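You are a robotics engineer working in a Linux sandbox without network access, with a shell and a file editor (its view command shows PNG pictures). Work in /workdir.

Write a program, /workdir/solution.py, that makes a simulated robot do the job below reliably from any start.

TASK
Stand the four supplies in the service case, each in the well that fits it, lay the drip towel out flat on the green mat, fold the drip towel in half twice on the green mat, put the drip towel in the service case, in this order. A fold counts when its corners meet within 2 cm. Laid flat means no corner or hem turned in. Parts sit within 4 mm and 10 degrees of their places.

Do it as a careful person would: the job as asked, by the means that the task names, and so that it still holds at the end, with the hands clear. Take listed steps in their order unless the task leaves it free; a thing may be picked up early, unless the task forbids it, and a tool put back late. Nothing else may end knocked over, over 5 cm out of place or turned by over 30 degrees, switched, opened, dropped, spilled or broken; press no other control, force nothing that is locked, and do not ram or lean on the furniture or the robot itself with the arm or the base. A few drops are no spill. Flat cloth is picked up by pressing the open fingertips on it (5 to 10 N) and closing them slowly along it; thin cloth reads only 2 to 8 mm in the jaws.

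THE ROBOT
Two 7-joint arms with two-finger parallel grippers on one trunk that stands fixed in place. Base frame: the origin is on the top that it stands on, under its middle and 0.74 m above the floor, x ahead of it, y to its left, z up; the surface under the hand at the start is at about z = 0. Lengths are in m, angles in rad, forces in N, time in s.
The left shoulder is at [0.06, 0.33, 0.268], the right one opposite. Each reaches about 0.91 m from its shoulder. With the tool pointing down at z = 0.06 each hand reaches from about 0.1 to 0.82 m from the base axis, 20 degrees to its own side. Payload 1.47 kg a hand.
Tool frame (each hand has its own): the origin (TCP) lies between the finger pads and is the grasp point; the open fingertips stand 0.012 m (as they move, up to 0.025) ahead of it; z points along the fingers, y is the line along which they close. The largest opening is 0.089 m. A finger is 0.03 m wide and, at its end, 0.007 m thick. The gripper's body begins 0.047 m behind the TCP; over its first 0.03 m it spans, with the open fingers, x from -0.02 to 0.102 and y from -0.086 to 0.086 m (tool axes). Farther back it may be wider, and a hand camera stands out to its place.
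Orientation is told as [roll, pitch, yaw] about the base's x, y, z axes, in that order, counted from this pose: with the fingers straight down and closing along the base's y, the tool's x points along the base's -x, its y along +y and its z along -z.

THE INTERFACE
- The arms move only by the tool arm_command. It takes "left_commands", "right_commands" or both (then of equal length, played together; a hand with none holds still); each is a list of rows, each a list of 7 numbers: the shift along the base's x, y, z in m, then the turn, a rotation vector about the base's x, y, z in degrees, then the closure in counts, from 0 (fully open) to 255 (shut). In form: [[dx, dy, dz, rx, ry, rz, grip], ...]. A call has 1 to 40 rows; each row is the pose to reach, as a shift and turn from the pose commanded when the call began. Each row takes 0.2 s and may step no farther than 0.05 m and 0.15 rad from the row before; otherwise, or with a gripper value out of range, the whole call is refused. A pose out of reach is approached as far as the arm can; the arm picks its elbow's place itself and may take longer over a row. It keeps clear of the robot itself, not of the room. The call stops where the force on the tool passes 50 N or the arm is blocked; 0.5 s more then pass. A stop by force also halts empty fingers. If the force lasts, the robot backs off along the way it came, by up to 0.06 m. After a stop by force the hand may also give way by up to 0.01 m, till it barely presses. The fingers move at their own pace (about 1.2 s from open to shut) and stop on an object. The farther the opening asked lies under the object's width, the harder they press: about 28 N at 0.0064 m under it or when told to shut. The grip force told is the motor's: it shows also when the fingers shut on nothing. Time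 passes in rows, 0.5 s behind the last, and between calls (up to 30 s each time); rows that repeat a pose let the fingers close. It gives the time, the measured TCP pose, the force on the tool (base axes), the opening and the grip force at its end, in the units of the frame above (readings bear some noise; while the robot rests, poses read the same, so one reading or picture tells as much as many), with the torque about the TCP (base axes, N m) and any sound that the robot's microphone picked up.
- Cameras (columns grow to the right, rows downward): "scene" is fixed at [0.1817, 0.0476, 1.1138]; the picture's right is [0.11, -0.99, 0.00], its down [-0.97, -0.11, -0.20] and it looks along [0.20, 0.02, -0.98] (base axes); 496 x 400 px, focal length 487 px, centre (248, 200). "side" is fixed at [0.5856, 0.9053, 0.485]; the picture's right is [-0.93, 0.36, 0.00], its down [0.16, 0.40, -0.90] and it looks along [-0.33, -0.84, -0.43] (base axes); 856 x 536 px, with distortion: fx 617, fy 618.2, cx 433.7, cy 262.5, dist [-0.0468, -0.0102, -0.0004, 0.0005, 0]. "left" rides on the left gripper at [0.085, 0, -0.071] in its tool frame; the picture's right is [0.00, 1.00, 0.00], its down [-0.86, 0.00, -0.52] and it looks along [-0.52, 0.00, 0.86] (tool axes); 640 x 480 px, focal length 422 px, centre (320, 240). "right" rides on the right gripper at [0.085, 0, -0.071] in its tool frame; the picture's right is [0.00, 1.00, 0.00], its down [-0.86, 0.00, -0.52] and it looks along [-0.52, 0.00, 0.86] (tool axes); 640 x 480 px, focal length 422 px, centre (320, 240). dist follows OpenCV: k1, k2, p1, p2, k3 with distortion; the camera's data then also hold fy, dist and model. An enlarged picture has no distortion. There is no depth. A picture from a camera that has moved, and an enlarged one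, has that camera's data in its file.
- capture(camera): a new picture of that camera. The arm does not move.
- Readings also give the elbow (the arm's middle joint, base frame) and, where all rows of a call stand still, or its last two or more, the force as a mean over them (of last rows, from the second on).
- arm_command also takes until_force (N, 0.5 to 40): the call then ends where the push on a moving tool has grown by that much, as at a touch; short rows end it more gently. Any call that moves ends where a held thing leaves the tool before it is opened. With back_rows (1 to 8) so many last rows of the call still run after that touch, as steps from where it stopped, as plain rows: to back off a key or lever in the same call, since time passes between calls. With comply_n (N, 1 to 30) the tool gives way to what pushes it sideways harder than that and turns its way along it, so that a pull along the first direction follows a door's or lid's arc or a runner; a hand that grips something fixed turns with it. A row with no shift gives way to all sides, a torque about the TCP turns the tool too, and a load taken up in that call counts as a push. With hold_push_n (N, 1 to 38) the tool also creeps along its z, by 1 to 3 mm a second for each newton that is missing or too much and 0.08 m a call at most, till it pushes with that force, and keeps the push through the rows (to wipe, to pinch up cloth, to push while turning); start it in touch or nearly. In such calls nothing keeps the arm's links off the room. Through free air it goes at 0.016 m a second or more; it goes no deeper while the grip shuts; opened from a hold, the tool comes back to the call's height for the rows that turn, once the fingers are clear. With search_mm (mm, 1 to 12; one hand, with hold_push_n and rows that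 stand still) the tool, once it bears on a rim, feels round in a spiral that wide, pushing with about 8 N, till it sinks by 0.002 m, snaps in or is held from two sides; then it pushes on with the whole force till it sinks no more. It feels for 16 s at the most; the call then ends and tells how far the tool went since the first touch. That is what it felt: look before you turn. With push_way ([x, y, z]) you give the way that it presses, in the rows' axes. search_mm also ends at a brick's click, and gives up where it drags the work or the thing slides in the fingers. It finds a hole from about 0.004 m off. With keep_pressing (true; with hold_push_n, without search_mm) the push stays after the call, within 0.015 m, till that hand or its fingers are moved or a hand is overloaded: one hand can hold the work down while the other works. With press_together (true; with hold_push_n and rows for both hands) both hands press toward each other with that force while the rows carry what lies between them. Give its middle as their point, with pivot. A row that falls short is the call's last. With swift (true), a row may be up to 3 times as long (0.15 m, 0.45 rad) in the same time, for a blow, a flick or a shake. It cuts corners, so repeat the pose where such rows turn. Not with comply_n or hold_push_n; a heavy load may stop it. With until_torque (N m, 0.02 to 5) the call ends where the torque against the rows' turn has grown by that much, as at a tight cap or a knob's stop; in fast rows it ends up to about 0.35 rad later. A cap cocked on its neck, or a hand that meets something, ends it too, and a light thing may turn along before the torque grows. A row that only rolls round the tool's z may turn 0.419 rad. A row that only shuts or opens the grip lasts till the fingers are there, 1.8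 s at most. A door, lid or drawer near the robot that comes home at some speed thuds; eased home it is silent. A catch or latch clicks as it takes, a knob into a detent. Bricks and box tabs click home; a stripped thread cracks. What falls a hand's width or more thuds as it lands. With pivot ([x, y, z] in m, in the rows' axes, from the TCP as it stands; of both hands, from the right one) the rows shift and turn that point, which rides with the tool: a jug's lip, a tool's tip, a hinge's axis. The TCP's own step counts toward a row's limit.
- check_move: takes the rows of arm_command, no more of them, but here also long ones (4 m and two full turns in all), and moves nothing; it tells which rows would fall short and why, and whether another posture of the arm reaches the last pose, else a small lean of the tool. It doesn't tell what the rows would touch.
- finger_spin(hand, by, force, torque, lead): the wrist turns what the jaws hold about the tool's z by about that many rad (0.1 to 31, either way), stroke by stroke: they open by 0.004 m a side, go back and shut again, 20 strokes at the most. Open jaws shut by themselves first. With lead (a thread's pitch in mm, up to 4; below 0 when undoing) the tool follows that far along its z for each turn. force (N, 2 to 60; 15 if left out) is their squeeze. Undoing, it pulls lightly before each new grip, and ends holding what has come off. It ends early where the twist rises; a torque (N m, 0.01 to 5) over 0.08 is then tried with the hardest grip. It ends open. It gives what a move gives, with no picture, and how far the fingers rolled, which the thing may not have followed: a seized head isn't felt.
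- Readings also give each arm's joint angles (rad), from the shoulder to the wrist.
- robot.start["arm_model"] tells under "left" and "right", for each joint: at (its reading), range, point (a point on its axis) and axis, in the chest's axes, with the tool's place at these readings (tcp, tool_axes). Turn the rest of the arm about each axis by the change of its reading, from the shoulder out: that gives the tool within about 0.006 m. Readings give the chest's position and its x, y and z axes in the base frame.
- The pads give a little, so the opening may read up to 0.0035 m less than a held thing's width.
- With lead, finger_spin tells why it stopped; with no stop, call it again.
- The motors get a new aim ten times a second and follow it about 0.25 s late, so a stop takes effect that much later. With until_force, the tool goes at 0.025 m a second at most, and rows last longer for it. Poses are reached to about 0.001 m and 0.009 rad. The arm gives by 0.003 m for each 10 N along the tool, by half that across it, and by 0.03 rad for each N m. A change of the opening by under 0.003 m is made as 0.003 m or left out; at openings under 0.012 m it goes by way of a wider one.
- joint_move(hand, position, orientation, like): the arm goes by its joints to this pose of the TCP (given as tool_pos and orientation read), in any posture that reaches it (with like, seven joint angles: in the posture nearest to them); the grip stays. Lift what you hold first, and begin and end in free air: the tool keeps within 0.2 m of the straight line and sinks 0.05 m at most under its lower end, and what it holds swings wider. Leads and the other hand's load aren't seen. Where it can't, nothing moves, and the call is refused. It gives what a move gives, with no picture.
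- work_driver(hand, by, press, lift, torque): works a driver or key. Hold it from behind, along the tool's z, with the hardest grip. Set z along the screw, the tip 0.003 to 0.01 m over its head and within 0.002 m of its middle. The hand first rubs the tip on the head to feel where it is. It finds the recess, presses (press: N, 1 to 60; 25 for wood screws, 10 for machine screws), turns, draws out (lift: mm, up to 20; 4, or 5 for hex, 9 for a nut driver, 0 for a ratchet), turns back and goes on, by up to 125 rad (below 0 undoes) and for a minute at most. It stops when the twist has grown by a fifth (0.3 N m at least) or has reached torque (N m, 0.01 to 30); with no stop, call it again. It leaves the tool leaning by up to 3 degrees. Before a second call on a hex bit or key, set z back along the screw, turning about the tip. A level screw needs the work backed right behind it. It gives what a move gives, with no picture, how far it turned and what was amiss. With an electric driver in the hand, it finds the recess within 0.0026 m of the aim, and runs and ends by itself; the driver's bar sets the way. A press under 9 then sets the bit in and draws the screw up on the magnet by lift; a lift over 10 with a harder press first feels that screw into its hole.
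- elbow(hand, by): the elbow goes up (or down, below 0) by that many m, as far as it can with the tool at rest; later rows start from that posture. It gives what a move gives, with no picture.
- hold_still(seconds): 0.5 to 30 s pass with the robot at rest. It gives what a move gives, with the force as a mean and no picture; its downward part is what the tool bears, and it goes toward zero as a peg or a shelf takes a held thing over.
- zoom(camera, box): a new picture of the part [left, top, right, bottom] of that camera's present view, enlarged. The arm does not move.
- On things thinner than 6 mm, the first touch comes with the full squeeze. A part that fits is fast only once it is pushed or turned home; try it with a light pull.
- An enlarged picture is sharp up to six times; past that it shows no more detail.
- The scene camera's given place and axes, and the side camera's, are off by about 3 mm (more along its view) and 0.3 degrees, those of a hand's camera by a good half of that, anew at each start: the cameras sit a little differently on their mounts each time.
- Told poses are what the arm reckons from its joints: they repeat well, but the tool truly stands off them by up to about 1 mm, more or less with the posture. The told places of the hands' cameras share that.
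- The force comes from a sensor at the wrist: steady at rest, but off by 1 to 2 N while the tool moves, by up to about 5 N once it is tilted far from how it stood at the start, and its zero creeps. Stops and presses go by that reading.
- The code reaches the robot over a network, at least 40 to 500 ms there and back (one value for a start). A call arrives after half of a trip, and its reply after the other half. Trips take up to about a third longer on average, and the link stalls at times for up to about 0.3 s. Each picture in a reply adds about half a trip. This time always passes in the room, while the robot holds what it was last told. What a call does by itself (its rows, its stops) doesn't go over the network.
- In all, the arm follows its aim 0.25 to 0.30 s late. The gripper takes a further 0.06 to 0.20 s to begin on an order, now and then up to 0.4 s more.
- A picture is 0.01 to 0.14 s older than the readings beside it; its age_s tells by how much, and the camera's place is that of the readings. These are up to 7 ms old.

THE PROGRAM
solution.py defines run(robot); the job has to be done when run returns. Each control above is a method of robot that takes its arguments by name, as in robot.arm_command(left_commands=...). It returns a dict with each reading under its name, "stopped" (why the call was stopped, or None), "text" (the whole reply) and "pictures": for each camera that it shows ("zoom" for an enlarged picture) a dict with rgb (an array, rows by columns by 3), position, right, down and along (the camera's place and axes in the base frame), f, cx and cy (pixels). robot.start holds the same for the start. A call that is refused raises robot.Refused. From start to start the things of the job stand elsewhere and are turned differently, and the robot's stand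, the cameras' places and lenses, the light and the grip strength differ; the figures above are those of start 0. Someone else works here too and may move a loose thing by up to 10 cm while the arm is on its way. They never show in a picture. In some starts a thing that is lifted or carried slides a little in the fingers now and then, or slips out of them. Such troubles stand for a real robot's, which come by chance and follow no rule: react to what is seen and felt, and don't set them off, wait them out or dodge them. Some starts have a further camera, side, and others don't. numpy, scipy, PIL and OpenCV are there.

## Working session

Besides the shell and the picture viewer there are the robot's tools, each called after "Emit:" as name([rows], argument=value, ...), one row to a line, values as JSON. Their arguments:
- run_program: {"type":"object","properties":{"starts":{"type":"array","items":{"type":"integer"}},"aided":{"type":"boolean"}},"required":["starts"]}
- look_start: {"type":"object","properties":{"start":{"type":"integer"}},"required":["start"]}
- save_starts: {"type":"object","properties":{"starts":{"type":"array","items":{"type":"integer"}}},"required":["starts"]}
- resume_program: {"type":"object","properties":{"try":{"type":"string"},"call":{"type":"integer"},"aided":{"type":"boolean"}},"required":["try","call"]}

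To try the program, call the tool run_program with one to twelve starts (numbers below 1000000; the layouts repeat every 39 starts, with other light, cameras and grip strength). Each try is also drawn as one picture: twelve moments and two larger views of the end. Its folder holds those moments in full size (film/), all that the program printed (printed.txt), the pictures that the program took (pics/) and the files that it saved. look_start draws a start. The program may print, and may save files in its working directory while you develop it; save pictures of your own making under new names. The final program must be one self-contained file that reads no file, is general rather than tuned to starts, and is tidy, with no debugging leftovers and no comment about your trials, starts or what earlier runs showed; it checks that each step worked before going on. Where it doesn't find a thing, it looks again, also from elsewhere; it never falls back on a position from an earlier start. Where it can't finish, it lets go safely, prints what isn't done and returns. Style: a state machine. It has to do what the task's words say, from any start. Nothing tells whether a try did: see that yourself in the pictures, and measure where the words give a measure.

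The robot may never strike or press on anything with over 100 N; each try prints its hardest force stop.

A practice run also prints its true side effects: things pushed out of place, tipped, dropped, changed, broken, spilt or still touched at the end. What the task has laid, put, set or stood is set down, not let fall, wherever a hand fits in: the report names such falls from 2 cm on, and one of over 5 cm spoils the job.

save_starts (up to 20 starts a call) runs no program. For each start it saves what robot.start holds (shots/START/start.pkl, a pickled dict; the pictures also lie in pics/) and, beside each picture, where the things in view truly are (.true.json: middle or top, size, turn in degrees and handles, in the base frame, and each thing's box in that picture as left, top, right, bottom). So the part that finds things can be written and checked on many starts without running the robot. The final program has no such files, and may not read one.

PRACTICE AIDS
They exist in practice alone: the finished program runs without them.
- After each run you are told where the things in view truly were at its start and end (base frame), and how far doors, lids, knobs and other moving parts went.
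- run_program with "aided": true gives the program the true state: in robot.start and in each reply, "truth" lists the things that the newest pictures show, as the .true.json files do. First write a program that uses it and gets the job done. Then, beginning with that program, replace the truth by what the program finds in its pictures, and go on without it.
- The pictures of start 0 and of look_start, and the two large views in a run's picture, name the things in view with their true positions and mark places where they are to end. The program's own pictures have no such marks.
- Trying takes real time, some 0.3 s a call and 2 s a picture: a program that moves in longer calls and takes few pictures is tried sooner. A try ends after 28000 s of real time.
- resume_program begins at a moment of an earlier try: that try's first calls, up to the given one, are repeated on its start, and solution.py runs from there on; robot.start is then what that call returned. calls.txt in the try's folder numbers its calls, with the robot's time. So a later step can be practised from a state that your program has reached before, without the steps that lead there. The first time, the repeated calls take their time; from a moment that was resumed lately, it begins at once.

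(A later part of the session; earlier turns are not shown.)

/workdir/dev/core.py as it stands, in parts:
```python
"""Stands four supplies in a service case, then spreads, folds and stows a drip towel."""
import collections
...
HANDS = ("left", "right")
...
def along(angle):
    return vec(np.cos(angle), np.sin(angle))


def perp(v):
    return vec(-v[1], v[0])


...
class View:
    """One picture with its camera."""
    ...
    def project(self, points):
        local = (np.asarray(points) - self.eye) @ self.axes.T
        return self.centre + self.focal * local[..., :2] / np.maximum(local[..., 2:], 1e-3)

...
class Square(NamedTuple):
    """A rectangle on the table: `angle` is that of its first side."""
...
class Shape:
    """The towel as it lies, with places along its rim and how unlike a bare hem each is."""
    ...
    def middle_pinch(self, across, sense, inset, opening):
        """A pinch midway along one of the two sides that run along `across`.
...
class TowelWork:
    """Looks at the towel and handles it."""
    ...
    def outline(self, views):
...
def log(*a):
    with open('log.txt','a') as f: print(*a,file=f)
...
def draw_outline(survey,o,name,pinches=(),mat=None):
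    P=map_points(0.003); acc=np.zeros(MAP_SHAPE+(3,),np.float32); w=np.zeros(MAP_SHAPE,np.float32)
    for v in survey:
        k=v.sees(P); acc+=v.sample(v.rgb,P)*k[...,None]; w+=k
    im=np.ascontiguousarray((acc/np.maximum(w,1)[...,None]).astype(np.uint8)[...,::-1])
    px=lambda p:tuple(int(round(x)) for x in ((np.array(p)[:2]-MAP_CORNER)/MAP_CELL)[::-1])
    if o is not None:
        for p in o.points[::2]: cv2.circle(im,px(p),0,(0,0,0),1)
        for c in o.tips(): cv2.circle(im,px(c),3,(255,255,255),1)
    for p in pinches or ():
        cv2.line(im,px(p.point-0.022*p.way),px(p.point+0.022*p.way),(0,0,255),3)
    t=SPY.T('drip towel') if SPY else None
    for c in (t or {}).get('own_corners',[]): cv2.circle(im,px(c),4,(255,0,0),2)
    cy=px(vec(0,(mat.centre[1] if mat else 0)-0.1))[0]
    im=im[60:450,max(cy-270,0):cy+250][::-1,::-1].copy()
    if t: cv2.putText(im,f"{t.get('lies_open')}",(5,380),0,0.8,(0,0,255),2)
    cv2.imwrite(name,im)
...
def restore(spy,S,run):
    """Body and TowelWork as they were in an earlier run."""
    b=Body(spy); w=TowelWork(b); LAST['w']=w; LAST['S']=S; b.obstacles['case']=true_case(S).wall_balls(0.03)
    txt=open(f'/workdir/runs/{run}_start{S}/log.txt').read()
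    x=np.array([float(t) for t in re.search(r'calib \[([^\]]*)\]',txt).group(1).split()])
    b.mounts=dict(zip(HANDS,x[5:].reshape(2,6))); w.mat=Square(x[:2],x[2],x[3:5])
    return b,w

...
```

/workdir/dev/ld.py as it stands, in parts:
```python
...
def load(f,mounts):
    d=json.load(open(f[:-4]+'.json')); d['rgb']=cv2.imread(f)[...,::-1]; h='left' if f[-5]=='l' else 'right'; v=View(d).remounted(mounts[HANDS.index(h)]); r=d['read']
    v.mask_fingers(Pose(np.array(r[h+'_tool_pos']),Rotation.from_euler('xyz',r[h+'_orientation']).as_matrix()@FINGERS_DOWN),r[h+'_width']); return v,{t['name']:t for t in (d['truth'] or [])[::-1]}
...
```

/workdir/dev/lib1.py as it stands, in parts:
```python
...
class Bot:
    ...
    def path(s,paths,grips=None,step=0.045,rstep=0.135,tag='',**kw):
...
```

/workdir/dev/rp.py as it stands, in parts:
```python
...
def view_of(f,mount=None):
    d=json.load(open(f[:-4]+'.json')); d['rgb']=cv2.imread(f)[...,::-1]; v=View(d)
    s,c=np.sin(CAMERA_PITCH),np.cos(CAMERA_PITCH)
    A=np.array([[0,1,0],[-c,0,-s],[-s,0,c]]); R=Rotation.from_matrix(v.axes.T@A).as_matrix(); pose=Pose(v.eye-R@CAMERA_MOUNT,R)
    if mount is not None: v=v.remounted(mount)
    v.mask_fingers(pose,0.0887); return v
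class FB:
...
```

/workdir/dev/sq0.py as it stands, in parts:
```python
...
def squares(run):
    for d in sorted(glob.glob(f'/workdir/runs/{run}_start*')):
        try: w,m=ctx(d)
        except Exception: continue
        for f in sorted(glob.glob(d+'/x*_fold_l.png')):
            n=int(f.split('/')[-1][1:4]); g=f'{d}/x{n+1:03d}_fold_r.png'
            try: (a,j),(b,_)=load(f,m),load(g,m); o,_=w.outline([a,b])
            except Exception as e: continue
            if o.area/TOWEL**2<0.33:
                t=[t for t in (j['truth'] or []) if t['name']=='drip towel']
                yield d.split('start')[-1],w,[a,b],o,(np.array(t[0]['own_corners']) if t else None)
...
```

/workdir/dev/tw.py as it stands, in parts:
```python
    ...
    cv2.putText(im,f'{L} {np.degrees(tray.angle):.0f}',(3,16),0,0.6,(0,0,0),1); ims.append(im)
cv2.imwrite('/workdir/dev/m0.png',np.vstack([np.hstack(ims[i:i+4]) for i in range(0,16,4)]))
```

```bash
cd /workdir && for s in 331041 784973 849913 698088 80139 136595; do grep -h "hold_push_n': 6.0" runs/046_start$s/log.txt | sed -E 's/ q=\[[^]]*\]//g' | cut -c1-200; done; python3 - <<'EOF'
import cv2,numpy as np,glob,json,sys
sys.path.insert(0,'dev')
from core import *
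ims=[]
for S,names in (('331041',['x029','x034']),('784973',['x032','x037']),('849913',['x033','x038','x041']),('698088',['x037'])):
    d=f'runs/046_start{S}/'
    fs=sorted(glob.glob(d+'x*_fold_l.png'))
    for n in names:
        f=[x for x in fs if int(x.split('/x')[-1][:3])<=int(n[1:])+2][-1]
        j=json.load(open(f[:-4]+'.json')); j['rgb']=cv2.imread(f)[...,::-1]; v=View(j)
        t=[t for t in j['truth'] if t['name']=='drip towel'][0]; u=v.project(np.array(t['centre'])); im=cv2.imread(f)
        M=np.float32([[2.2,0,240-2.2*u[0]],[0,2.2,240-2.2*u[1]]]); im=cv2.warpAffine(im,M,(480,480)); cv2.putText(im,S+f[-16:-4],(3,18),0,0.6,(0,0,255),2); ims.append(im)
cv2.imwrite('dev/m0.png',np.vstack([np.hstack(ims[:4]),np.hstack(ims[4:8])]))
EOF
```

```text
  #227 [561.6/1278] arm_c14 {'hold_push_n': 6.0} | l [0.403 0.016 0.029] [ 0.1  -0.   -1.66] F=[-2.1  0.3  8.4] w=0.0072 g=17.7  
  #457 [1139.9/2912] arm_c14 {'hold_push_n': 6.0} | l [ 0.401 -0.035  0.026] [ 0.1  -0.01 -1.44] F=[-0.5  0.   4.7] w=0.0043 g=27.4  
  #228 [494.4/1134] arm_c14 {'hold_push_n': 6.0} | l [0.348 0.155 0.031] [ 0.1  -0.   -1.46] F=[-1.3 -0.4  8.6] w=0.0065 g=16.3  
  #264 [640.4/1423] arm_c14 {'hold_push_n': 6.0} | l [0.399 0.021 0.028] [-0.1   0.    1.65] F=[-1.7  0.1  5.6] w=0.0 g=2.4  
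  #283 [675.6/1485] arm_c14 {'hold_push_n': 6.0} | l [0.409 0.022 0.028] [-0.1   0.    1.66] F=[-1.7  0.1  4.8] w=0.0048 g=6.0  
  #231 [550.6/1197] arm_c14 {'hold_push_n': 6.0} | l [0.401 0.007 0.032] [-0.1   0.    1.46] F=[-0.4 -1.1  9.2] w=0.0036 g=27.8  
  #250 [584.6/1282] arm_c14 {'hold_push_n': 6.0} | l [0.412 0.007 0.028] [-0.1   0.01  1.49] F=[-1.1 -0.1  5. ] w=0.0043 g=28.1  
  #386 [927.9/2431] arm_c14 {'hold_push_n': 6.0} | l [0.401 0.009 0.029] [-0.1   0.    1.48] F=[-1.3  0.8  5. ] w=0.0043 g=27.6  
  #240 [556.1/1309] arm_c14 {'hold_push_n': 6.0} | l [0.402 0.001 0.028] [-0.1   0.    1.46] F=[-1.4  0.9  4.7] w=0.0052 g=12.4  
  #457 [1076.3/2931] arm_c14 {'hold_push_n': 6.0} | l [0.405 0.007 0.027] [-0.11  0.01  1.6 ] F=[-1.2  0.4  5.2] w=0.0052 g=11.7  ['stops so far: 1, the hardest at 50 N']
  #242 [556.4/1262] arm_c14 {'hold_push_n': 6.0} | l [ 0.403 -0.027  0.028] [-0.1   0.    1.68] F=[-0.6 -0.8  5.7] w=0.0048 g=16.9  
```

View /workdir/dev/m0.png

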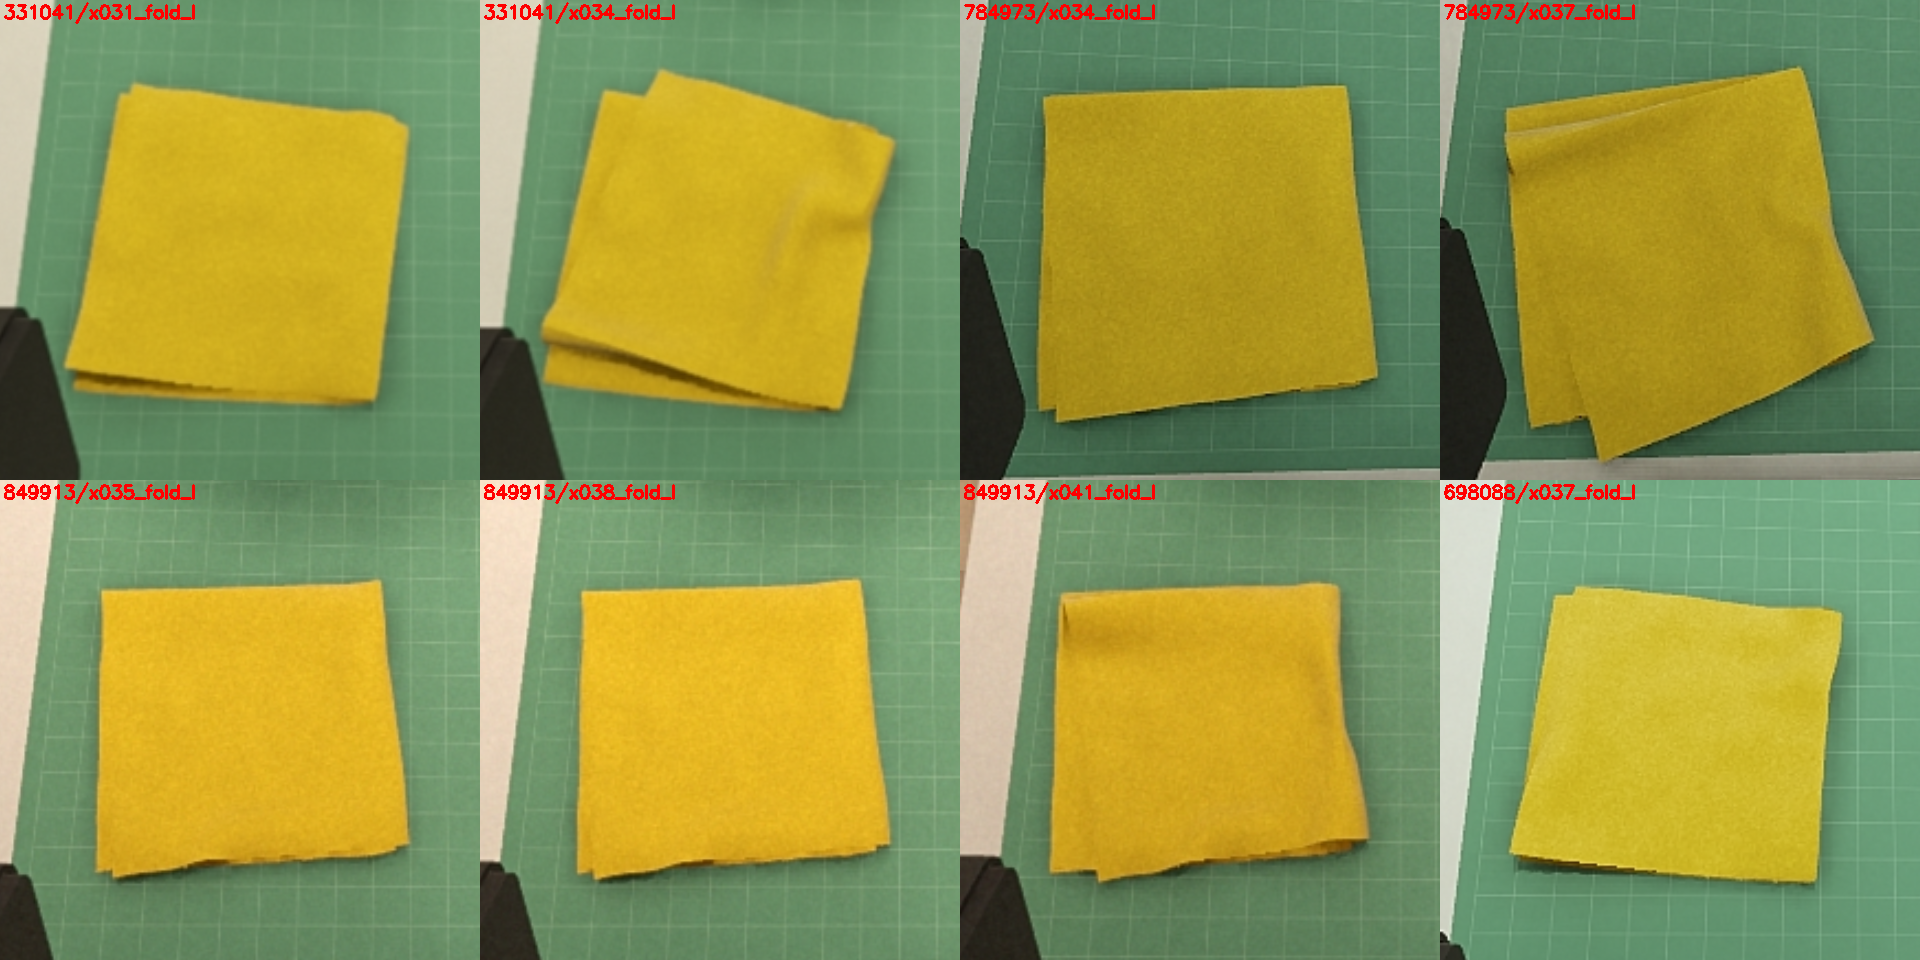

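```bash
cd /workdir && python3 - <<'EOF'
import glob,re,json,numpy as np
for f in sorted(glob.glob('runs/04[0-6]_start*/log.txt')+glob.glob('runs/03[5-9]_start*/log.txt')):
    L=open(f).read().split('\n')
    for i,l in enumerate(L):
        if l.startswith('act stow'):
            j=next((k for k in range(i,len(L)) if L[k].startswith(('stowed','SETBACK','END'))),None)
            if j is None: continue
            sc=[x for x in L[i:j] if 'hold_push' in x]
            if not sc: continue
            m=re.search(r'\| l \[([^\]]*)\] \[[^\]]*\] F=\[([^\]]*)\] w=(\S+) g=(\S+)',sc[0])
            b=[x for x in L[:i] if x.startswith('towel ') and '[[' in x][-1]
            C=lambda x:np.array(json.loads(x[x.index('[['):]))
            seg=[x for x in L[i:j] if 'arm_c' in x and '| l' in x]; k=seg.index(sc[0])
            op=re.search(r' w=(\S+)',seg[k-1])[1]; z0=re.search(r'\| l \[([^\]]*)\]',seg[k-1])[1].split()[2]
            head=f"{f[5:20]} op{op} z0 {z0} z {m[1].split()[2]} F{m[2].split()[2]} w{m[3]} g{m[4]} top{b.split()[3]}"
            if 'catch all' in L[j]:
                a=[x for x in L[j:] if x.startswith('towel ') and '[[' in x]
                if a: print(head,'THIN z',re.search(r' z (\[[^\]]*\])',b)[1],'moved',(C(a[0])-C(b)).tolist())
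            elif f[5:8] in('041','046'): print(head,'ok')
EOF
```

```text
Traceback (most recent call last):
  File "<stdin>", line 11, in <module>
IndexError: list index out of range
```

```bash
cd /workdir && cat > dev/th.py <<'EOF'
import glob,re,json,sys,numpy as np
for f in sorted(sum([glob.glob(f'runs/{r}_start*/log.txt') for r in sys.argv[1].split(',')],[])):
    L=open(f).read().split('\n')
    for i,l in enumerate(L):
      try:
        if l.startswith('act stow'):
            j=next((k for k in range(i,len(L)) if L[k].startswith(('stowed','SETBACK','END'))),None)
            sc=[x for x in L[i:j] if 'hold_push' in x]
            m=re.search(r'\| l \[([^\]]*)\] \[[^\]]*\] F=\[([^\]]*)\] w=(\S+) g=(\S+)',sc[0])
            b=[x for x in L[:i] if x.startswith('towel ') and '[[' in x][-1]
            C=lambda x:np.array(json.loads(x[x.index('[['):]))
            seg=[x for x in L[i:j] if 'arm_c' in x and '| l' in x]; k=seg.index(sc[0])
            op=re.search(r' w=(\S+)',seg[k-1])[1]; z0=re.search(r'\| l \[([^\]]*)\]',seg[k-1])[1].split()[2]
            head=f"{f[5:20]} op{op} z0 {z0} z {m[1].split()[2]} F{m[2].split()[2]} w{m[3]} g{m[4]} top{b.split()[3]}"
            if 'catch all' in L[j]:
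                a=[x for x in L[j:] if x.startswith('towel ') and '[[' in x]
                if a: print(head,'THIN z',re.search(r' z (\[[^\]]*\])',b)[1],'moved',(C(a[0])-C(b)).tolist())
            else: print(head,'ok')
      except Exception as e: pass
EOF
python3 dev/th.py 036,037,038,039,040,041,042,046
```

```text
038_start123852 op0.0347 z0 0.031 z 0.028 F5. w0.0049 g13.2 top0.015 ok
038_start154567 op0.035 z0 0.031 z 0.03 F8.7 w0.0042 g26.5 top0.022 THIN z [2, 1, 7, 4] moved [[-19, 6], [-19, 4], [-36, 15], [-19, 5]]
038_start272218 op0.0347 z0 0.03 z 0.027 F6.1 w0.0053 g14.0 top0.014 ok
038_start607411 op0.0356 z0 0.031 z 0.027 F5.9 w0.0044 g27.3 top0.017 ok
038_start637059 op0.0347 z0 0.031 z 0.029 F5.2 w0.0038 g27.9 top0.017 ok
038_start731309 op0.0355 z0 0.031 z 0.03 F7.9 w0.0041 g23.1 top0.022 ok
038_start84551/ op0.0347 z0 0.031 z 0.028 F5.1 w0.005 g27.6 top0.018 ok
041_start251166 op0.0352 z0 0.031 z 0.032 F9.2 w0.0053 g19.0 top0.019 THIN z [3, 1, 5, 4] moved [[-25, -11], [-25, -10], [-49, -19], [-25, -11]]
041_start333845 op0.0356 z0 0.031 z 0.028 F5. w0.0044 g27.8 top0.019 ok
041_start401247 op0.0353 z0 0.03 z 0.031 F7. w0.0061 g11.2 top0.018 THIN z [2, 1, 1, 6] moved [[-10, 2], [-10, 1], [-10, 2], [-10, 2]]
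041_start401247 op0.0299 z0 0.031 z 0.031 F9.4 w0.0058 g17.6 top0.018 THIN z [2, 1, 1, 6] moved [[-16, 1], [-15, 1], [-16, 1], [-17, 1]]
041_start401247 op0.0392 z0 0.031 z 0.03 F6.8 w0.0068 g17.8 top0.018 ok
041_start463557 op0.0353 z0 0.031 z 0.031 F6.7 w0.0036 g27.6 top0.02 THIN z [3, 4, 7, 1] moved [[-14, 0], [-15, 0], [-18, 0], [-14, -1]]
041_start463557 op0.0297 z0 0.031 z 0.029 F4.7 w0.0008 g0.0 top0.021 THIN z [3, 4, 6, 1] moved [[16, 2], [17, 2], [16, 2], [16, 2]]
041_start525917 op0.0352 z0 0.031 z 0.028 F5.6 w0.0043 g28.2 top0.014 ok
041_start529139 op0.0357 z0 0.031 z 0.028 F5.4 w0.0045 g23.3 top0.022 ok
041_start531812 op0.0352 z0 0.031 z 0.03 F5.3 w0.0061 g7.7 top0.018 ok
041_start745776 op0.0353 z0 0.031 z 0.027 F6.1 w0.0043 g27.9 top0.018 ok
041_start920957 op0.0357 z0 0.031 z 0.028 F7.1 w0.0068 g17.7 top0.019 ok
042_start150072 op0.04 z0 0.03 z 0.03 F8.7 w0.007 g25.7 top0.014 ok
042_start181302 op0.0399 z0 0.032 z 0.028 F5.5 w0.0042 g27.4 top0.017 ok
042_start324273 op0.0395 z0 0.031 z 0.028 F4.7 w0.0036 g4.8 top0.018 ok
042_start351946 op0.0403 z0 0.032 z 0.027 F5.5 w0.0068 g14.0 top0.016 ok
042_start70974/ op0.0396 z0 0.032 z 0.028 F5.1 w0.004 g6.0 top0.021 ok
042_start793640 op0.04 z0 0.031 z 0.028 F5.7 w0.0036 g25.1 top0.017 ok
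042_start856153 op0.0396 z0 0.031 z 0.03 F8.7 w0.0072 g22.5 top0.027 ok
042_start856153 op0.0419 z0 0.032 z 0.027 F4.9 w0.0115 g24.6 top0.024 THIN z [1, 2, 4, 5] moved [[13, 0], [13, 0], [12, 0], [12, 0]]
042_start903810 op0.0405 z0 0.031 z 0.027 F4.6 w0.0043 g28.1 top0.022 ok
046_start136595 op0.0355 z0 0.031 z 0.028 F5.7 w0.0048 g16.9 top0.023 ok
046_start233218 op0.0347 z0 0.032 z 0.027 F6.4 w0.0049 g22.7 top0.015 ok
046_start331041 op0.0351 z0 0.03 z 0.029 F8.4 w0.0072 g17.7 top0.018 THIN z [3, 1, 6, 6] moved [[3, -11], [3, -11], [-20, -22], [2, -11]]
046_start331041 op0.0357 z0 0.031 z 0.026 F4.7 w0.0043 g27.4 top0.015 ok
046_start698088 op0.0349 z0 0.031 z 0.032 F9.2 w0.0036 g27.8 top0.017 THIN z [1, 6, 2, 1] moved [[8, 0], [8, 0], [8, 1], [8, 0]]
046_start698088 op0.0388 z0 0.032 z 0.028 F5. w0.0043 g28.1 top0.016 ok
046_start698088 op0.0351 z0 0.031 z 0.029 F5. w0.0043 g27.6 top0.015 ok
046_start726606 op0.0356 z0 0.031 z 0.027 F6. w0.0048 g23.2 top0.014 ok
046_start784973 op0.0349 z0 0.031 z 0.031 F8.6 w0.0065 g16.3 top0.019 THIN z [8, 1, 3, 5] moved [[-31, 26], [-6, 15], [-7, 15], [-6, 16]]
046_start789024 op0.0352 z0 0.03 z 0.028 F5. w0.0044 g27.8 top0.013 ok
046_start789024 op0.0355 z0 0.031 z 0.031 F7.9 w0.0036 g27.6 top0.021 ok
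046_start791195 op0.0352 z0 0.031 z 0.03 F4.1 w0.0048 g6.2 top0.017 ok
046_start80139/ op0.0352 z0 0.032 z 0.028 F4.7 w0.0052 g12.4 top0.014 ok
046_start80139/ op0.0356 z0 0.032 z 0.027 F5.2 w0.0052 g11.7 top0.022 ok
046_start849913 op0.0356 z0 0.032 z 0.028 F5.6 w0.0 g2.4 top0.015 THIN z [6, 1, 3, 5] moved [[3, 0], [3, 0], [3, 0], [3, 0]]
046_start849913 op0.0388 z0 0.031 z 0.028 F4.8 w0.0048 g6.0 top0.015 THIN z [7, 1, 3, 5] moved [[-2, 6], [14, 5], [14, 5], [14, 5]]
046_start90070/ op0.0351 z0 0.031 z 0.028 F5.6 w0.0043 g27.5 top0.017 ok
```

```bash
cd /workdir && cat > dev/th2.py <<'EOF'
import glob,re,json,sys,numpy as np
from scipy.spatial.transform import Rotation as R
rows=[]
for f in sorted(sum([glob.glob(f'runs/{r}_start*/log.txt') for r in sys.argv[1].split(',')],[])):
    L=open(f).read().split('\n')
    for i,l in enumerate(L):
      try:
        if l.startswith('act stow'):
            j=next((k for k in range(i,len(L)) if L[k].startswith(('stowed','SETBACK','END'))),None)
            seg=[x for x in L[i:j] if 'arm_c' in x and '| l' in x]; k=next(k for k,x in enumerate(seg) if 'hold_push' in x)
            def hand(x):
                m=re.search(r'\| l \[([^\]]*)\] \[([^\]]*)\] F=\[([^\]]*)\] w=(\S+) g=(\S+)',x)
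                return np.array(m[1].split(),float),np.array(m[2].split(),float),np.array(m[3].split(),float),float(m[4]),float(m[5])
            p,o,F,w,g=hand(seg[k]); op=hand(seg[k-1])[3]
            b=[x for x in L[:i] if x.startswith('towel ') and '[[' in x][-1]; ar=[x for x in L[:i] if x.startswith('area ')][-1]
            C=lambda x:np.array(json.loads(x[x.index('[['):]),float); c=C(b)
            pin=np.array(json.loads(l[l.index('[['):]))[0]*1000
            y=R.from_euler('xyz',o).as_matrix()[:2,1]; y/=np.hypot(*y); y*=np.sign(y@(c.mean(0)-pin))
            u=(c-pin)@y; z=np.array(json.loads(re.search(r' z (\[[^\]]*\])',b)[1]))
            kk=min(range(4),key=lambda k:u[k]+u[(k+1)%4]); outer=sorted([kk,(kk+1)%4],key=lambda k:z[k]); inner=[(kk+2)%4,(kk+3)%4]
            res='THIN' if 'catch' in L[j] else 'ok'
            a=[x for x in L[j:] if x.startswith(('towel ','stowed ')) and '[[' in x]; Q=lambda c:max(np.hypot(*(a-b)) for a in c for b in c)
            rows.append((round(op*200),u[inner].mean(),f"{f[5:20]} op{op*1e3:.0f} inner {u[inner].mean():.0f} outer {u[outer].round()} size {ar[ar.index('['):ar.index(']')+1]} top{b.split()[3]} z{p[2]*1e3:.0f} F{F[2]:.0f} w{w*1e4:.0f} {res} Q{Q(c):.0f}->{Q(C(a[0])):.0f}"))
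      except Exception as e: pass
for r in sorted(rows): print(r[2])
EOF
python3 dev/th2.py 038,041,042,046
```

```text
041_start401247 op30 inner 146 outer [134. 135.] size [0.166 0.161] top0.018 z31 F9 w58 THIN Q15->15
041_start463557 op30 inner 148 outer [135. 138.] size [0.166 0.161] top0.021 z29 F5 w8 THIN Q14->14
046_start90070/ op35 inner 135 outer [123. 134.] size [0.161 0.167] top0.017 z28 F6 w43 ok Q14->10
046_start233218 op35 inner 137 outer [126. 130.] size [0.165 0.167] top0.015 z27 F6 w49 ok Q14->12
046_start80139/ op36 inner 137 outer [125. 134.] size [0.165 0.17 ] top0.022 z27 F5 w52 ok Q17->17
041_start745776 op35 inner 137 outer [126. 128.] size [0.165 0.165] top0.018 z27 F6 w43 ok Q16->11
046_start789024 op35 inner 137 outer [132. 133.] size [0.164 0.162] top0.013 z28 F5 w44 ok Q7->9
038_start84551/ op35 inner 138 outer [129. 132.] size [0.165 0.162] top0.018 z28 F5 w50 ok Q12->9
046_start726606 op36 inner 138 outer [129. 134.] size [0.163 0.16 ] top0.014 z27 F6 w48 ok Q13->9
041_start529139 op36 inner 138 outer [130. 133.] size [0.163 0.163] top0.022 z28 F5 w45 ok Q14->10
038_start272218 op35 inner 138 outer [130. 134.] size [0.16  0.163] top0.014 z27 F6 w53 ok Q10->10
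041_start333845 op36 inner 138 outer [133. 132.] size [0.163 0.163] top0.019 z28 F5 w44 ok Q11->8
038_start123852 op35 inner 139 outer [132. 135.] size [0.164 0.166] top0.015 z28 F5 w49 ok Q7->6
038_start731309 op36 inner 139 outer [129. 136.] size [0.164 0.163] top0.022 z30 F8 w41 ok Q15->14
046_start80139/ op35 inner 139 outer [127. 133.] size [0.165 0.163] top0.014 z28 F5 w52 ok Q17->13
046_start698088 op35 inner 139 outer [129. 135.] size [0.164 0.166] top0.015 z29 F5 w43 ok Q14->14
041_start251166 op35 inner 139 outer [130. 132.] size [0.166 0.164] top0.019 z32 F9 w53 THIN Q13->37
038_start607411 op36 inner 139 outer [133. 134.] size [0.164 0.166] top0.017 z27 F6 w44 ok Q11->64
041_start920957 op36 inner 139 outer [131. 129.] size [0.166 0.164] top0.019 z28 F7 w68 ok Q13->7
041_start525917 op35 inner 140 outer [129. 136.] size [0.162 0.166] top0.014 z28 F6 w43 ok Q15->11
041_start401247 op35 inner 140 outer [128. 129.] size [0.166 0.165] top0.018 z31 F7 w61 THIN Q15->15
046_start331041 op35 inner 141 outer [134. 134.] size [0.163 0.167] top0.018 z29 F8 w72 THIN Q13->38
041_start531812 op35 inner 141 outer [127. 136.] size [0.166 0.165] top0.018 z30 F5 w61 ok Q15->35
046_start791195 op35 inner 141 outer [135. 137.] size [0.166 0.167] top0.017 z30 F4 w48 ok Q8->6
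046_start136595 op36 inner 141 outer [131. 130.] size [0.167 0.161] top0.023 z28 F6 w48 ok Q14->12
046_start849913 op36 inner 142 outer [134. 133.] size [0.166 0.164] top0.015 z28 F6 w0 THIN Q11->11
038_start637059 op35 inner 142 outer [133. 138.] size [0.165 0.167] top0.017 z29 F5 w38 ok Q10->9
046_start789024 op36 inner 142 outer [129. 133.] size [0.165 0.167] top0.021 z31 F8 w36 ok Q16->11
041_start463557 op35 inner 142 outer [129. 136.] size [0.163 0.161] top0.02 z31 F7 w36 THIN Q14->14
038_start154567 op35 inner 143 outer [129. 135.] size [0.167 0.165] top0.022 z30 F9 w42 THIN Q14->29
046_start331041 op36 inner 144 outer [136. 135.] size [0.166 0.164] top0.015 z26 F5 w43 ok Q10->8
046_start784973 op35 inner 144 outer [133. 136.] size [0.166 0.165] top0.019 z31 F9 w65 THIN Q12->38
046_start698088 op35 inner 144 outer [132. 134.] size [0.166 0.162] top0.017 z32 F9 w36 THIN Q15->16
042_start150072 op40 inner 131 outer [122. 130.] size [0.162 0.165] top0.014 z30 F9 w70 ok Q10->4
042_start856153 op42 inner 133 outer [125. 129.] size [0.163 0.17 ] top0.024 z27 F5 w115 THIN Q12->12
042_start351946 op40 inner 134 outer [124. 129.] size [0.164 0.167] top0.016 z27 F6 w68 ok Q10->11
042_start70974/ op40 inner 134 outer [127. 123.] size [0.163 0.168] top0.021 z28 F5 w40 ok Q15->23
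042_start903810 op40 inner 135 outer [126. 129.] size [0.164 0.169] top0.022 z27 F5 w43 ok Q13->12
042_start324273 op40 inner 135 outer [127. 127.] size [0.166 0.165] top0.018 z28 F5 w36 ok Q8->22
042_start181302 op40 inner 135 outer [129. 126.] size [0.165 0.164] top0.017 z28 F6 w42 ok Q11->15
046_start698088 op39 inner 136 outer [124. 126.] size [0.165 0.17 ] top0.016 z28 F5 w43 ok Q16->13
046_start849913 op39 inner 137 outer [129. 128.] size [0.166 0.164] top0.015 z28 F5 w48 THIN Q11->26
042_start856153 op40 inner 137 outer [120. 129.] size [0.166 0.169] top0.027 z30 F9 w72 ok Q19->10
042_start793640 op40 inner 137 outer [126. 131.] size [0.167 0.165] top0.017 z28 F6 w36 ok Q13->28
041_start401247 op39 inner 140 outer [128. 128.] size [0.167 0.16 ] top0.018 z30 F7 w68 ok Q15->12
```

```bash
cd /workdir && cat > dev/th3.py <<'EOF'
import sys; sys.path.insert(0,'/workdir/dev')
from rp import *
core.dbg=lambda *a:None
R=Rotation
rows=[]
for f in sorted(sum([glob.glob(f'/workdir/runs/{r}_start*/log.txt') for r in sys.argv[1].split(',')],[])):
    txt=open(f).read(); L=txt.split('\n'); d=f[:-7]
    if 'act stow' not in txt: continue
    x=np.array([float(t) for t in re.search(r'calib \[([^\]]*)\]',txt).group(1).split()])
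    mounts=dict(zip(HANDS,x[5:].reshape(2,6))); w=TowelWork(FB()); w.mat=Square(x[:2],x[2],x[3:5])
    for i,l in enumerate(L):
      try:
        if l.startswith('act stow'):
            j=next((k for k in range(i,len(L)) if L[k].startswith(('stowed','SETBACK','END'))),None)
            seg=[x for x in L[i:j] if 'arm_c' in x and '| l' in x]; k=next(k for k,x in enumerate(seg) if 'hold_push' in x)
            def hand(x):
                m=re.search(r'\| l \[([^\]]*)\] \[([^\]]*)\] F=\[([^\]]*)\] w=(\S+) g=(\S+)',x)
                return np.array(m[1].split(),float),np.array(m[2].split(),float),np.array(m[3].split(),float),float(m[4]),float(m[5])
            p,o,F,wd,g=hand(seg[k]); op=hand(seg[k-1])[3]
            ib=[n for n,x in enumerate(L[:i]) if x.startswith('towel ') and '[[' in x][-1]; b=L[ib]
            names=[x.split()[-1] for x in L[:ib] if re.search(r' x\d+_\w+_[lr]$',x)][-2:]
            vs=[view_of(d+n+'.png',mounts['left' if n[-1]=='l' else 'right']) for n in names]
            ol,_=w.outline(vs); shape=Shape(ol,lambda p:np.full(p.shape[:-1],0.002)); inward=along(ol.box.angle)
            near,far=(shape.middle_pinch(perp(inward),s,0.0,0.0).point for s in (1,-1))
            t=[t for t in json.load(open(d+names[-1]+'.json'))['truth'] if t['name']=='drip towel'][0]
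            C=lambda x:np.array(json.loads(x[x.index('[['):]),float); c=np.array(t['own_corners'])[:,:2]*1000
            pin=np.array(json.loads(l[l.index('[['):]))[0]*1000
            u=(c-pin)@inward; z=np.array(t['own_corners'])[:,2]
            kk=min(range(4),key=lambda k:u[k]+u[(k+1)%4]); outer=sorted([kk,(kk+1)%4],key=lambda k:z[k]); inner=[(kk+2)%4,(kk+3)%4]
            res='THIN' if 'catch' in L[j] else 'ok'
            a=[x for x in L[j:] if x.startswith(('towel ','stowed ')) and '[[' in x]; Q=lambda c:max(np.hypot(*(a-b)) for a in c for b in c)
            mf=(far*1000-pin)@inward
            rows.append((mf,f"{f[14:29]} op{op*1e3:.0f} far {mf:.1f} near {(pin-near*1000)@inward:.1f} width {1000*(far-near)@inward:.1f} inner {u[inner].mean():.1f} outer {u[outer].round()} z{p[2]*1e3:.0f} F{F[2]:.0f} w{wd*1e4:.0f} {res} Q{Q(c):.0f}->{Q(C(a[0])):.0f}"))
      except Exception as e: print(f,repr(e)[:80])
for r in sorted(rows): print(r[1])
EOF
python3 dev/th3.py 038,041,042,046
```

```text
042_start856153 op42 far 132.7 near 27.7 width 160.4 inner 132.8 outer [125. 130.] z27 F5 w115 THIN Q12->12
042_start70974/ op40 far 134.0 near 25.8 width 159.8 inner 133.1 outer [126. 123.] z28 F5 w40 ok Q15->23
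046_start698088 op39 far 134.1 near 25.7 width 159.7 inner 135.9 outer [124. 126.] z28 F5 w43 ok Q16->13
042_start351946 op40 far 134.1 near 26.3 width 160.4 inner 133.8 outer [124. 129.] z27 F6 w68 ok Q10->11
042_start150072 op40 far 134.4 near 25.4 width 159.8 inner 131.4 outer [122. 130.] z30 F9 w70 ok Q10->4
042_start903810 op40 far 135.3 near 26.2 width 161.5 inner 135.5 outer [127. 130.] z27 F5 w43 ok Q13->12
046_start849913 op39 far 135.7 near 25.1 width 160.8 inner 135.6 outer [128. 127.] z28 F5 w48 THIN Q11->26
042_start324273 op40 far 135.9 near 26.0 width 161.9 inner 135.0 outer [128. 128.] z28 F5 w36 ok Q8->22
042_start181302 op40 far 136.2 near 25.2 width 161.4 inner 135.2 outer [129. 126.] z28 F6 w42 ok Q11->15
038_start272218 op35 far 136.6 near 20.4 width 157.1 inner 138.7 outer [131. 135.] z27 F6 w53 ok Q10->10
046_start331041 op35 far 136.6 near 21.7 width 158.3 inner 140.4 outer [133. 133.] z29 F8 w72 THIN Q13->38
042_start793640 op40 far 136.7 near 26.0 width 162.7 inner 137.2 outer [126. 131.] z28 F6 w36 ok Q13->28
042_start856153 op40 far 136.7 near 26.0 width 162.8 inner 138.5 outer [121. 130.] z30 F9 w72 ok Q19->10
041_start401247 op39 far 137.5 near 24.6 width 162.1 inner 139.7 outer [128. 127.] z30 F7 w68 ok Q15->12
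046_start90070/ op35 far 137.5 near 21.2 width 158.7 inner 136.2 outer [124. 135.] z28 F6 w43 ok Q14->10
046_start789024 op35 far 138.5 near 21.0 width 159.4 inner 136.4 outer [131. 132.] z28 F5 w44 ok Q7->9
046_start698088 op35 far 138.6 near 21.8 width 160.5 inner 138.5 outer [129. 134.] z29 F5 w43 ok Q14->14
041_start333845 op36 far 139.0 near 20.8 width 159.8 inner 137.4 outer [132. 131.] z28 F5 w44 ok Q11->8
038_start607411 op36 far 139.4 near 20.8 width 160.2 inner 140.3 outer [134. 135.] z27 F6 w44 ok Q11->64
041_start525917 op35 far 139.6 near 20.4 width 160.0 inner 139.7 outer [128. 136.] z28 F6 w43 ok Q15->11
041_start531812 op35 far 139.7 near 21.0 width 160.7 inner 141.0 outer [127. 136.] z30 F5 w61 ok Q15->35
041_start463557 op35 far 139.7 near 21.0 width 160.7 inner 140.4 outer [127. 134.] z31 F7 w36 THIN Q14->14
046_start726606 op36 far 139.8 near 20.5 width 160.3 inner 138.4 outer [129. 135.] z27 F6 w48 ok Q13->9
038_start123852 op35 far 139.9 near 20.9 width 160.8 inner 138.7 outer [132. 135.] z28 F5 w49 ok Q7->6
038_start731309 op36 far 140.3 near 21.2 width 161.5 inner 138.6 outer [129. 136.] z30 F8 w41 ok Q15->14
038_start84551/ op35 far 140.5 near 21.0 width 161.5 inner 137.4 outer [128. 131.] z28 F5 w50 ok Q12->9
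041_start529139 op36 far 140.6 near 20.6 width 161.2 inner 135.8 outer [128. 131.] z28 F5 w45 ok Q14->10
046_start233218 op35 far 140.7 near 22.0 width 162.8 inner 138.5 outer [128. 131.] z27 F6 w49 ok Q14->12
041_start401247 op35 far 140.8 near 20.7 width 161.6 inner 139.9 outer [128. 129.] z31 F7 w61 THIN Q15->15
046_start784973 op35 far 140.9 near 21.1 width 161.9 inner 144.0 outer [133. 136.] z31 F9 w65 THIN Q12->38
046_start80139/ op36 far 140.9 near 20.7 width 161.5 inner 137.0 outer [124. 134.] z27 F5 w52 ok Q17->17
046_start136595 op36 far 141.1 near 21.2 width 162.2 inner 141.8 outer [131. 131.] z28 F6 w48 ok Q14->12
038_start154567 op35 far 141.1 near 21.8 width 162.8 inner 140.9 outer [128. 134.] z30 F9 w42 THIN Q14->29
046_start849913 op36 far 141.2 near 20.5 width 161.7 inner 141.6 outer [134. 133.] z28 F6 w0 THIN Q11->11
038_start637059 op35 far 141.3 near 21.0 width 162.3 inner 141.5 outer [132. 137.] z29 F5 w38 ok Q10->9
046_start698088 op35 far 141.4 near 20.8 width 162.2 inner 143.4 outer [131. 133.] z32 F9 w36 THIN Q15->16
041_start251166 op35 far 141.4 near 21.6 width 162.9 inner 140.6 outer [132. 134.] z32 F9 w53 THIN Q13->37
041_start745776 op35 far 141.4 near 21.1 width 162.6 inner 138.0 outer [126. 129.] z27 F6 w43 ok Q16->11
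041_start920957 op36 far 141.5 near 20.2 width 161.7 inner 140.2 outer [132. 130.] z28 F7 w68 ok Q13->7
046_start331041 op36 far 141.5 near 21.1 width 162.6 inner 143.6 outer [136. 135.] z26 F5 w43 ok Q10->8
046_start80139/ op35 far 141.6 near 20.7 width 162.2 inner 138.9 outer [127. 134.] z28 F5 w52 ok Q17->13
046_start791195 op35 far 141.9 near 20.3 width 162.2 inner 140.8 outer [134. 136.] z30 F4 w48 ok Q8->6
046_start789024 op36 far 142.2 near 21.0 width 163.2 inner 141.6 outer [129. 133.] z31 F8 w36 ok Q16->11
041_start401247 op30 far 145.3 near 16.2 width 161.5 inner 145.7 outer [134. 135.] z31 F9 w58 THIN Q15->15
041_start463557 op30 far 146.2 near 16.4 width 162.6 inner 148.0 outer [135. 138.] z29 F5 w8 THIN Q14->14
```

```bash
cd /workdir && for s in 90070 726606 784973; do echo "== $s"; grep -B7 -A3 "did not arrive" runs/046_start$s/log.txt | cut -c1-330; done; echo; grep -A4 "d \[.*" runs/046_start784973/log.txt | grep -A4 "^towel 0.2[67]" | tail -12 | cut -c1-200; for s in 80139 791195 233218; do grep -h "STOP.*force" runs/046_start$s/log.txt | grep -v until | cut -c1-420; done
```

```text
== 90070
  #174 [400.2/660] arm_c5 {'until_force': 8.0} | l [0.425 0.092 0.032] [ 0.   -0.09  0.28] F=[ 0.  -1.   0.2] w=0.044 g=0.1 q=[ 0.1  0.3  0.5  2.4 -0.4  0.5 -1.9] | r [ 0.501 -0.006  0.035] [ 0.   -0.22  1.77] F=[ 0.4 -0.2  0.7] w=0.0435 g=0.0 q=[ 1.   0.5 -0.4  2.   0.7  0.7  1.5]  
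  #175 [403.2/670] arm_c6 {'hold_push_n': 7.0} | l [0.43  0.087 0.027] [-0.01 -0.09  0.27] F=[ 2.2 -5.3  8.2] w=0.0024 g=28.1 q=[ 0.1  0.3  0.4  2.4 -0.4  0.4 -1.9] | r [0.499 0.001 0.029] [-0.   -0.23  1.77] F=[-3.5  3.7  8.6] w=0.0048 g=27.8 q=[ 1.   0.6 -0.4  2.   0.7  0.7  1.5]  
  #176 [404.7/676] arm_c2  | l [0.425 0.09  0.072] [-0.01 -0.1   0.28] F=[  7.4 -12.6  -0.3] w=0.0028 g=27.5 q=[ 0.1  0.1  0.5  2.4 -0.3  0.5 -2.1] | r [ 0.495 -0.001  0.07 ] [ 0.01 -0.22  1.77] F=[-6.9 11.8  0.6] w=0.0048 g=27.6 q=[ 1.   0.5 -0.4  2.   0.6  0.8  1.5]  
pinched ['left', 'right']
  #177 [408.7/698] arm_c15  | l [0.604 0.135 0.354] [-0.2  -0.66 -0.01] F=[  3.5 -12.8   0.4] w=0.0024 g=27.7 q=[ 0.  -0.1  0.3  2.1  0.1  0.5 -2.9] | r [0.647 0.021 0.358] [-0.49 -0.3   1.48] F=[-4.6 11.1  1.3] w=0.0048 g=27.6 q=[ 1.1  0.4 -0.7  1.5  0.2  0.8  2.2]  
hung [0.0024, 0.0048]
  #178 [413.8/733] arm_c21  | l [0.245 0.003 0.054] [-0.26 -0.12 -0.08] F=[  7.3 -30.5  -0.7] w=0.0064 g=27.9 q=[ 0.5 -0.   0.6  2.8  0.5  0.1 -2.6] | r [ 0.293 -0.129  0.049] [ 0.42 -0.06  1.39] F=[-6.1 29.7  0.7] w=0.0043 g=27.4 q=[ 1.1  0.  -0.5  2.6  0.4  0.9  1.9]  
SETBACK the left hand did not arrive
  #179 [415.1/741] arm_c2  | l [0.245 0.002 0.046] [-0.26 -0.12 -0.08] F=[  6.9 -30.3   1. ] w=0.0069 g=27.9 q=[ 0.5 -0.   0.6  2.8  0.4  0.1 -2.5] | r [ 0.293 -0.129  0.045] [ 0.42 -0.06  1.39] F=[-5.8 29.  -0.4] w=0.0043 g=28.0 q=[ 1.1  0.1 -0.5  2.6  0.5  0.9  1.9]  
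  #180 [416.5/748] arm_c1  | l [0.239 0.021 0.038] [-0.21 -0.08 -0.06] F=[ 0.3 -1.   0.2] w=0.0248 g=0.1 q=[ 0.5 -0.   0.6  2.8  0.4  0.1 -2.5]  
  #181 [418.7/756] arm_c7  | l [0.239 0.021 0.17 ] [-0.21 -0.08 -0.06] F=[ 0.3 -0.8  0.1] w=0.0248 g=0.1 q=[ 0.4 -0.5  0.6  2.7  0.5  0.8 -2.6]  
== 726606
  #330 [710.4/1732] arm_c5 {'until_force': 8.0} | l [0.283 0.378 0.034] [0.   0.19 0.01] F=[-0.3  0.   0.7] w=0.0444 g=0.1 q=[-1.2  0.6  1.3  2.5  2.3 -0.9  0.8]  
  #331 [713.4/1743] arm_c6 {'hold_push_n': 7.0} | l [0.283 0.378 0.034] [0.   0.18 0.01] F=[-0.2  0.2  9. ] w=0.0048 g=15.1 q=[-1.2  0.6  1.3  2.5  2.3 -0.8  0.8]  
  #332 [714.4/1747] arm_c2  | l [0.283 0.377 0.072] [-0.   0.2  0. ] F=[-0.1 -0.1 -0.2] w=0.0043 g=14.5 q=[-1.3  0.6  1.4  2.5  2.4 -0.9  0.7]  
pinched ['left']
  #333 [720.0/1770] arm_c19  | l [0.625 0.092 0.395] [ 0.74 -0.13 -1.42] F=[-0.4  0.3 -0.6] w=0.0043 g=14.4 q=[-2.4 -0.6  2.7  0.8  3.1 -1.1 -0.9]  
hung [0.0043]
  #334 [723.2/1783] arm_c21  | l [0.409 0.047 0.142] [ 0.13 -0.   -1.37] F=[-0.4 -0.2 -0.3] w=0.0041 g=24.0 q=[-2.3 -0.4  3.   1.7  3.1 -0.9 -0.6]  ['left hand out of reach, approached as far as the arm can: row 13 (row 13: joint 3, 5 at its end (1 is at the shoulder); short by 0.009 m and 0.052 rad)']
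SETBACK the left hand did not arrive
  #335 [725.0/1791] arm_c6  | l [0.37  0.035 0.045] [ 0.13 -0.   -1.37] F=[ 0.  -0.3  0.4] w=0.0041 g=24.2 q=[-2.2 -0.5  3.   1.8  3.1 -0.7 -0.5]  
  #336 [726.2/1796] arm_c1  | l [0.37  0.035 0.046] [ 0.13 -0.   -1.37] F=[ 0.  -0.3  0.1] w=0.0248 g=0.0 q=[-2.2 -0.5  3.   1.8  3.1 -0.7 -0.5]  
  #337 [728.1/1801] arm_c7  | l [0.37  0.035 0.171] [ 0.13 -0.   -1.37] F=[-0.6 -0.4 -0.3] w=0.0248 g=0.0 q=[-2.2 -0.4  3.   1.7  3.1 -1.  -0.5]  
== 784973
  #275 [603.2/1440] arm_c5 {'until_force': 8.0} | l [ 0.236 -0.076  0.033] [-0.    0.14  2.28] F=[-0.3 -0.3 -0.4] w=0.0436 g=0.1 q=[-1.4 -0.3  2.6  2.5  0.3  0.3  0.1] | r [ 0.345 -0.059  0.035] [ 0.   -0.26 -2.83] F=[0.6 0.2 1.4] w=0.0439 g=0.1 q=[ 1.   0.3 -0.3  2.3  0.3  0.8  0.2]  
  #276 [609.8/1469] arm_c6 {'hold_push_n': 7.0} | l [ 0.241 -0.078  0.028] [-0.    0.15  2.28] F=[6.  1.  5.6] w=0.0025 g=13.6 q=[-1.4 -0.3  2.6  2.5  0.3  0.3  0.1] | r [ 0.342 -0.059  0.029] [-0.   -0.26 -2.82] F=[-4.3  0.4  8.1] w=0.0043 g=28.0 q=[ 1.   0.3 -0.3  2.3  0.3  0.8  0.2]  
  #277 [610.8/1474] arm_c2  | l [ 0.238 -0.073  0.071] [0.   0.14 2.28] F=[10.2  0.1 -0.7] w=0.0029 g=13.1 q=[-1.3 -0.1  2.4  2.5  0.1  0.4  0.2] | r [ 0.341 -0.061  0.07 ] [ 0.   -0.27 -2.82] F=[-9.8 -0.3  1. ] w=0.0043 g=28.1 q=[ 1.   0.2 -0.3  2.3  0.2  0.9  0.2]  
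pinched ['left', 'right']
  #278 [615.2/1499] arm_c19  | l [0.568 0.123 0.359] [-0.57 -0.34  0.7 ] F=[ 0.1 -3.2 -0.1] w=0.0025 g=12.2 q=[-1.2  0.9  2.   2.1 -1.2  1.  -1.4] | r [0.585 0.021 0.36 ] [-0.62 -0.11  1.82] F=[0.2 2.6 0.8] w=0.004 g=28.3 q=[ 0.9  0.1 -0.3  1.8 -0.2  0.6  2.1]  
hung [0.0025, 0.004]
  #279 [620.0/1529] arm_c18  | l [0.245 0.132 0.049] [-0.06  0.45  0.59] F=[  0.8 -25.1   1.6] w=0.0025 g=27.3 q=[-1.3  1.2  1.5  2.8 -1.   1.  -1.3] | r [0.245 0.017 0.053] [-0.06 -0.28  1.8 ] F=[ 0.  25.1 -0.8] w=0.004 g=27.5 q=[1.1 0.  0.  2.7 0.7 0.2 1.8]  
SETBACK the right hand did not arrive
  #280 [621.0/1538] arm_c2  | l [0.244 0.132 0.045] [-0.06  0.45  0.59] F=[  0.9 -24.2   0.5] w=0.0025 g=28.2 q=[-1.3  1.2  1.5  2.8 -1.   1.  -1.3] | r [0.245 0.017 0.046] [-0.06 -0.28  1.8 ] F=[-0.5 23.7  0.2] w=0.004 g=27.7 q=[1.1 0.  0.1 2.7 0.7 0.2 1.8]  
  #281 [623.1/1549] arm_c1  | l [0.244 0.127 0.047] [-0.08  0.46  0.58] F=[-0.3  0.1 -0.8] w=0.0252 g=0.1 q=[-1.3  1.2  1.5  2.8 -1.   0.9 -1.3]  ["left hand out of reach, approached as far as the arm can: row 1 (row 1: the arm can't take that pose from this posture; short by 0.0 m and 0.052 rad)"]
  #282 [625.1/1559] arm_c7  | l [0.244 0.14  0.167] [-0.08  0.45  0.58] F=[-0.2 -0.1 -0.6] w=0.0252 g=0.0 q=[-1.5  1.3  2.   2.7 -0.7  1.3 -1.3]  

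towel 0.27 top 0.019 z [8, 1, 3, 5] d [5, 11, 3, 12, 10, 11] [[474, 250], [472, 245], [483, 245], [483, 242]]
area 0.263 [0.166 0.165] off -0.022
uv [[75, 80], [72, 75], [83, 74], [83, 71]]
fills [ 0.007 -0.151] [0.008 0.006 0.009 0.009] 0.007342479324880552
fills [0.006 0.005] [0.008 0.006 0.009 0.009] 0.007342479324880552
--
towel 0.26 top 0.029 z [7, 3, 1, 8] d [60, 54, 3, 8, 6, 53] [[382, -72], [379, -12], [382, -66], [385, -65]]
area 0.248 [0.17  0.165] off -0.020
uv [[62, -84], [87, -30], [65, -79], [68, -79]]
STATE FLATTEN
END
  #439 [1039.5/2829] arm_c19  | l [0.61  0.072 0.201] [-0.52  0.17  1.34] F=[ 0.3  1.  -0.4] w=0.004 g=19.6 q=[ 2.3 -0.9 -1.6  2.  -1.4  0.8 -0.5] | r [ 0.586 -0.053  0.2  ] [-0.52 -0.33  1.48] F=[-0.5  0.2 -0.2] w=0.0044 g=19.5 q=[-0.3  0.9  1.4  1.7  1.8 -1.   0.1] STOP stopped in row 19 (right hand): the force on the tool passed its limit at 50 N (the readings are from after the stop); t ['stops so far: 1, the har
  #217 [489.8/1013] arm_c4  | l [ 0.434 -0.003  0.127] [0.01 0.41 0.  ] F=[-0.5  0.2 -1.4] w=0.05 g=0.0 q=[-0.3  1.4  1.6  1.6 -1.   1.7 -1.8] STOP stopped in row 2 (right hand): the force on the tool passed its limit at 50 N (the readings are from after the stop); th ['stops so far: 1, the hardest at 50 N']
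  #218 [491.5/1036] arm_c4  | l [ 0.433 -0.003  0.042] [-0.    0.41 -0.  ] F=[-0.6  0.  -0.1] w=0.0503 g=0.1 q=[-0.4  1.5  1.5  1.7 -1.1  1.6 -1.8] STOP stopped in row 4 (right hand): the force on the tool passed its limit at 50 N (the readings are from after the stop); th ['stops so far: 2, the hardest at 50 N']
  #470 [1043.4/2688] arm_c1  | r [ 0.433 -0.026  0.037] [-0.    0.42 -0.01] F=[-0.1  0.6  0.7] w=0.0121 g=22.6 q=[-0.4  1.5  1.5  1.7 -1.1  1.6 -1.8] STOP stopped in row 1 (left hand): the force on the tool passed its limit at 50 N (the readings are from after the stop); the ['stops so far: 1, the hardest at 50 N']
```

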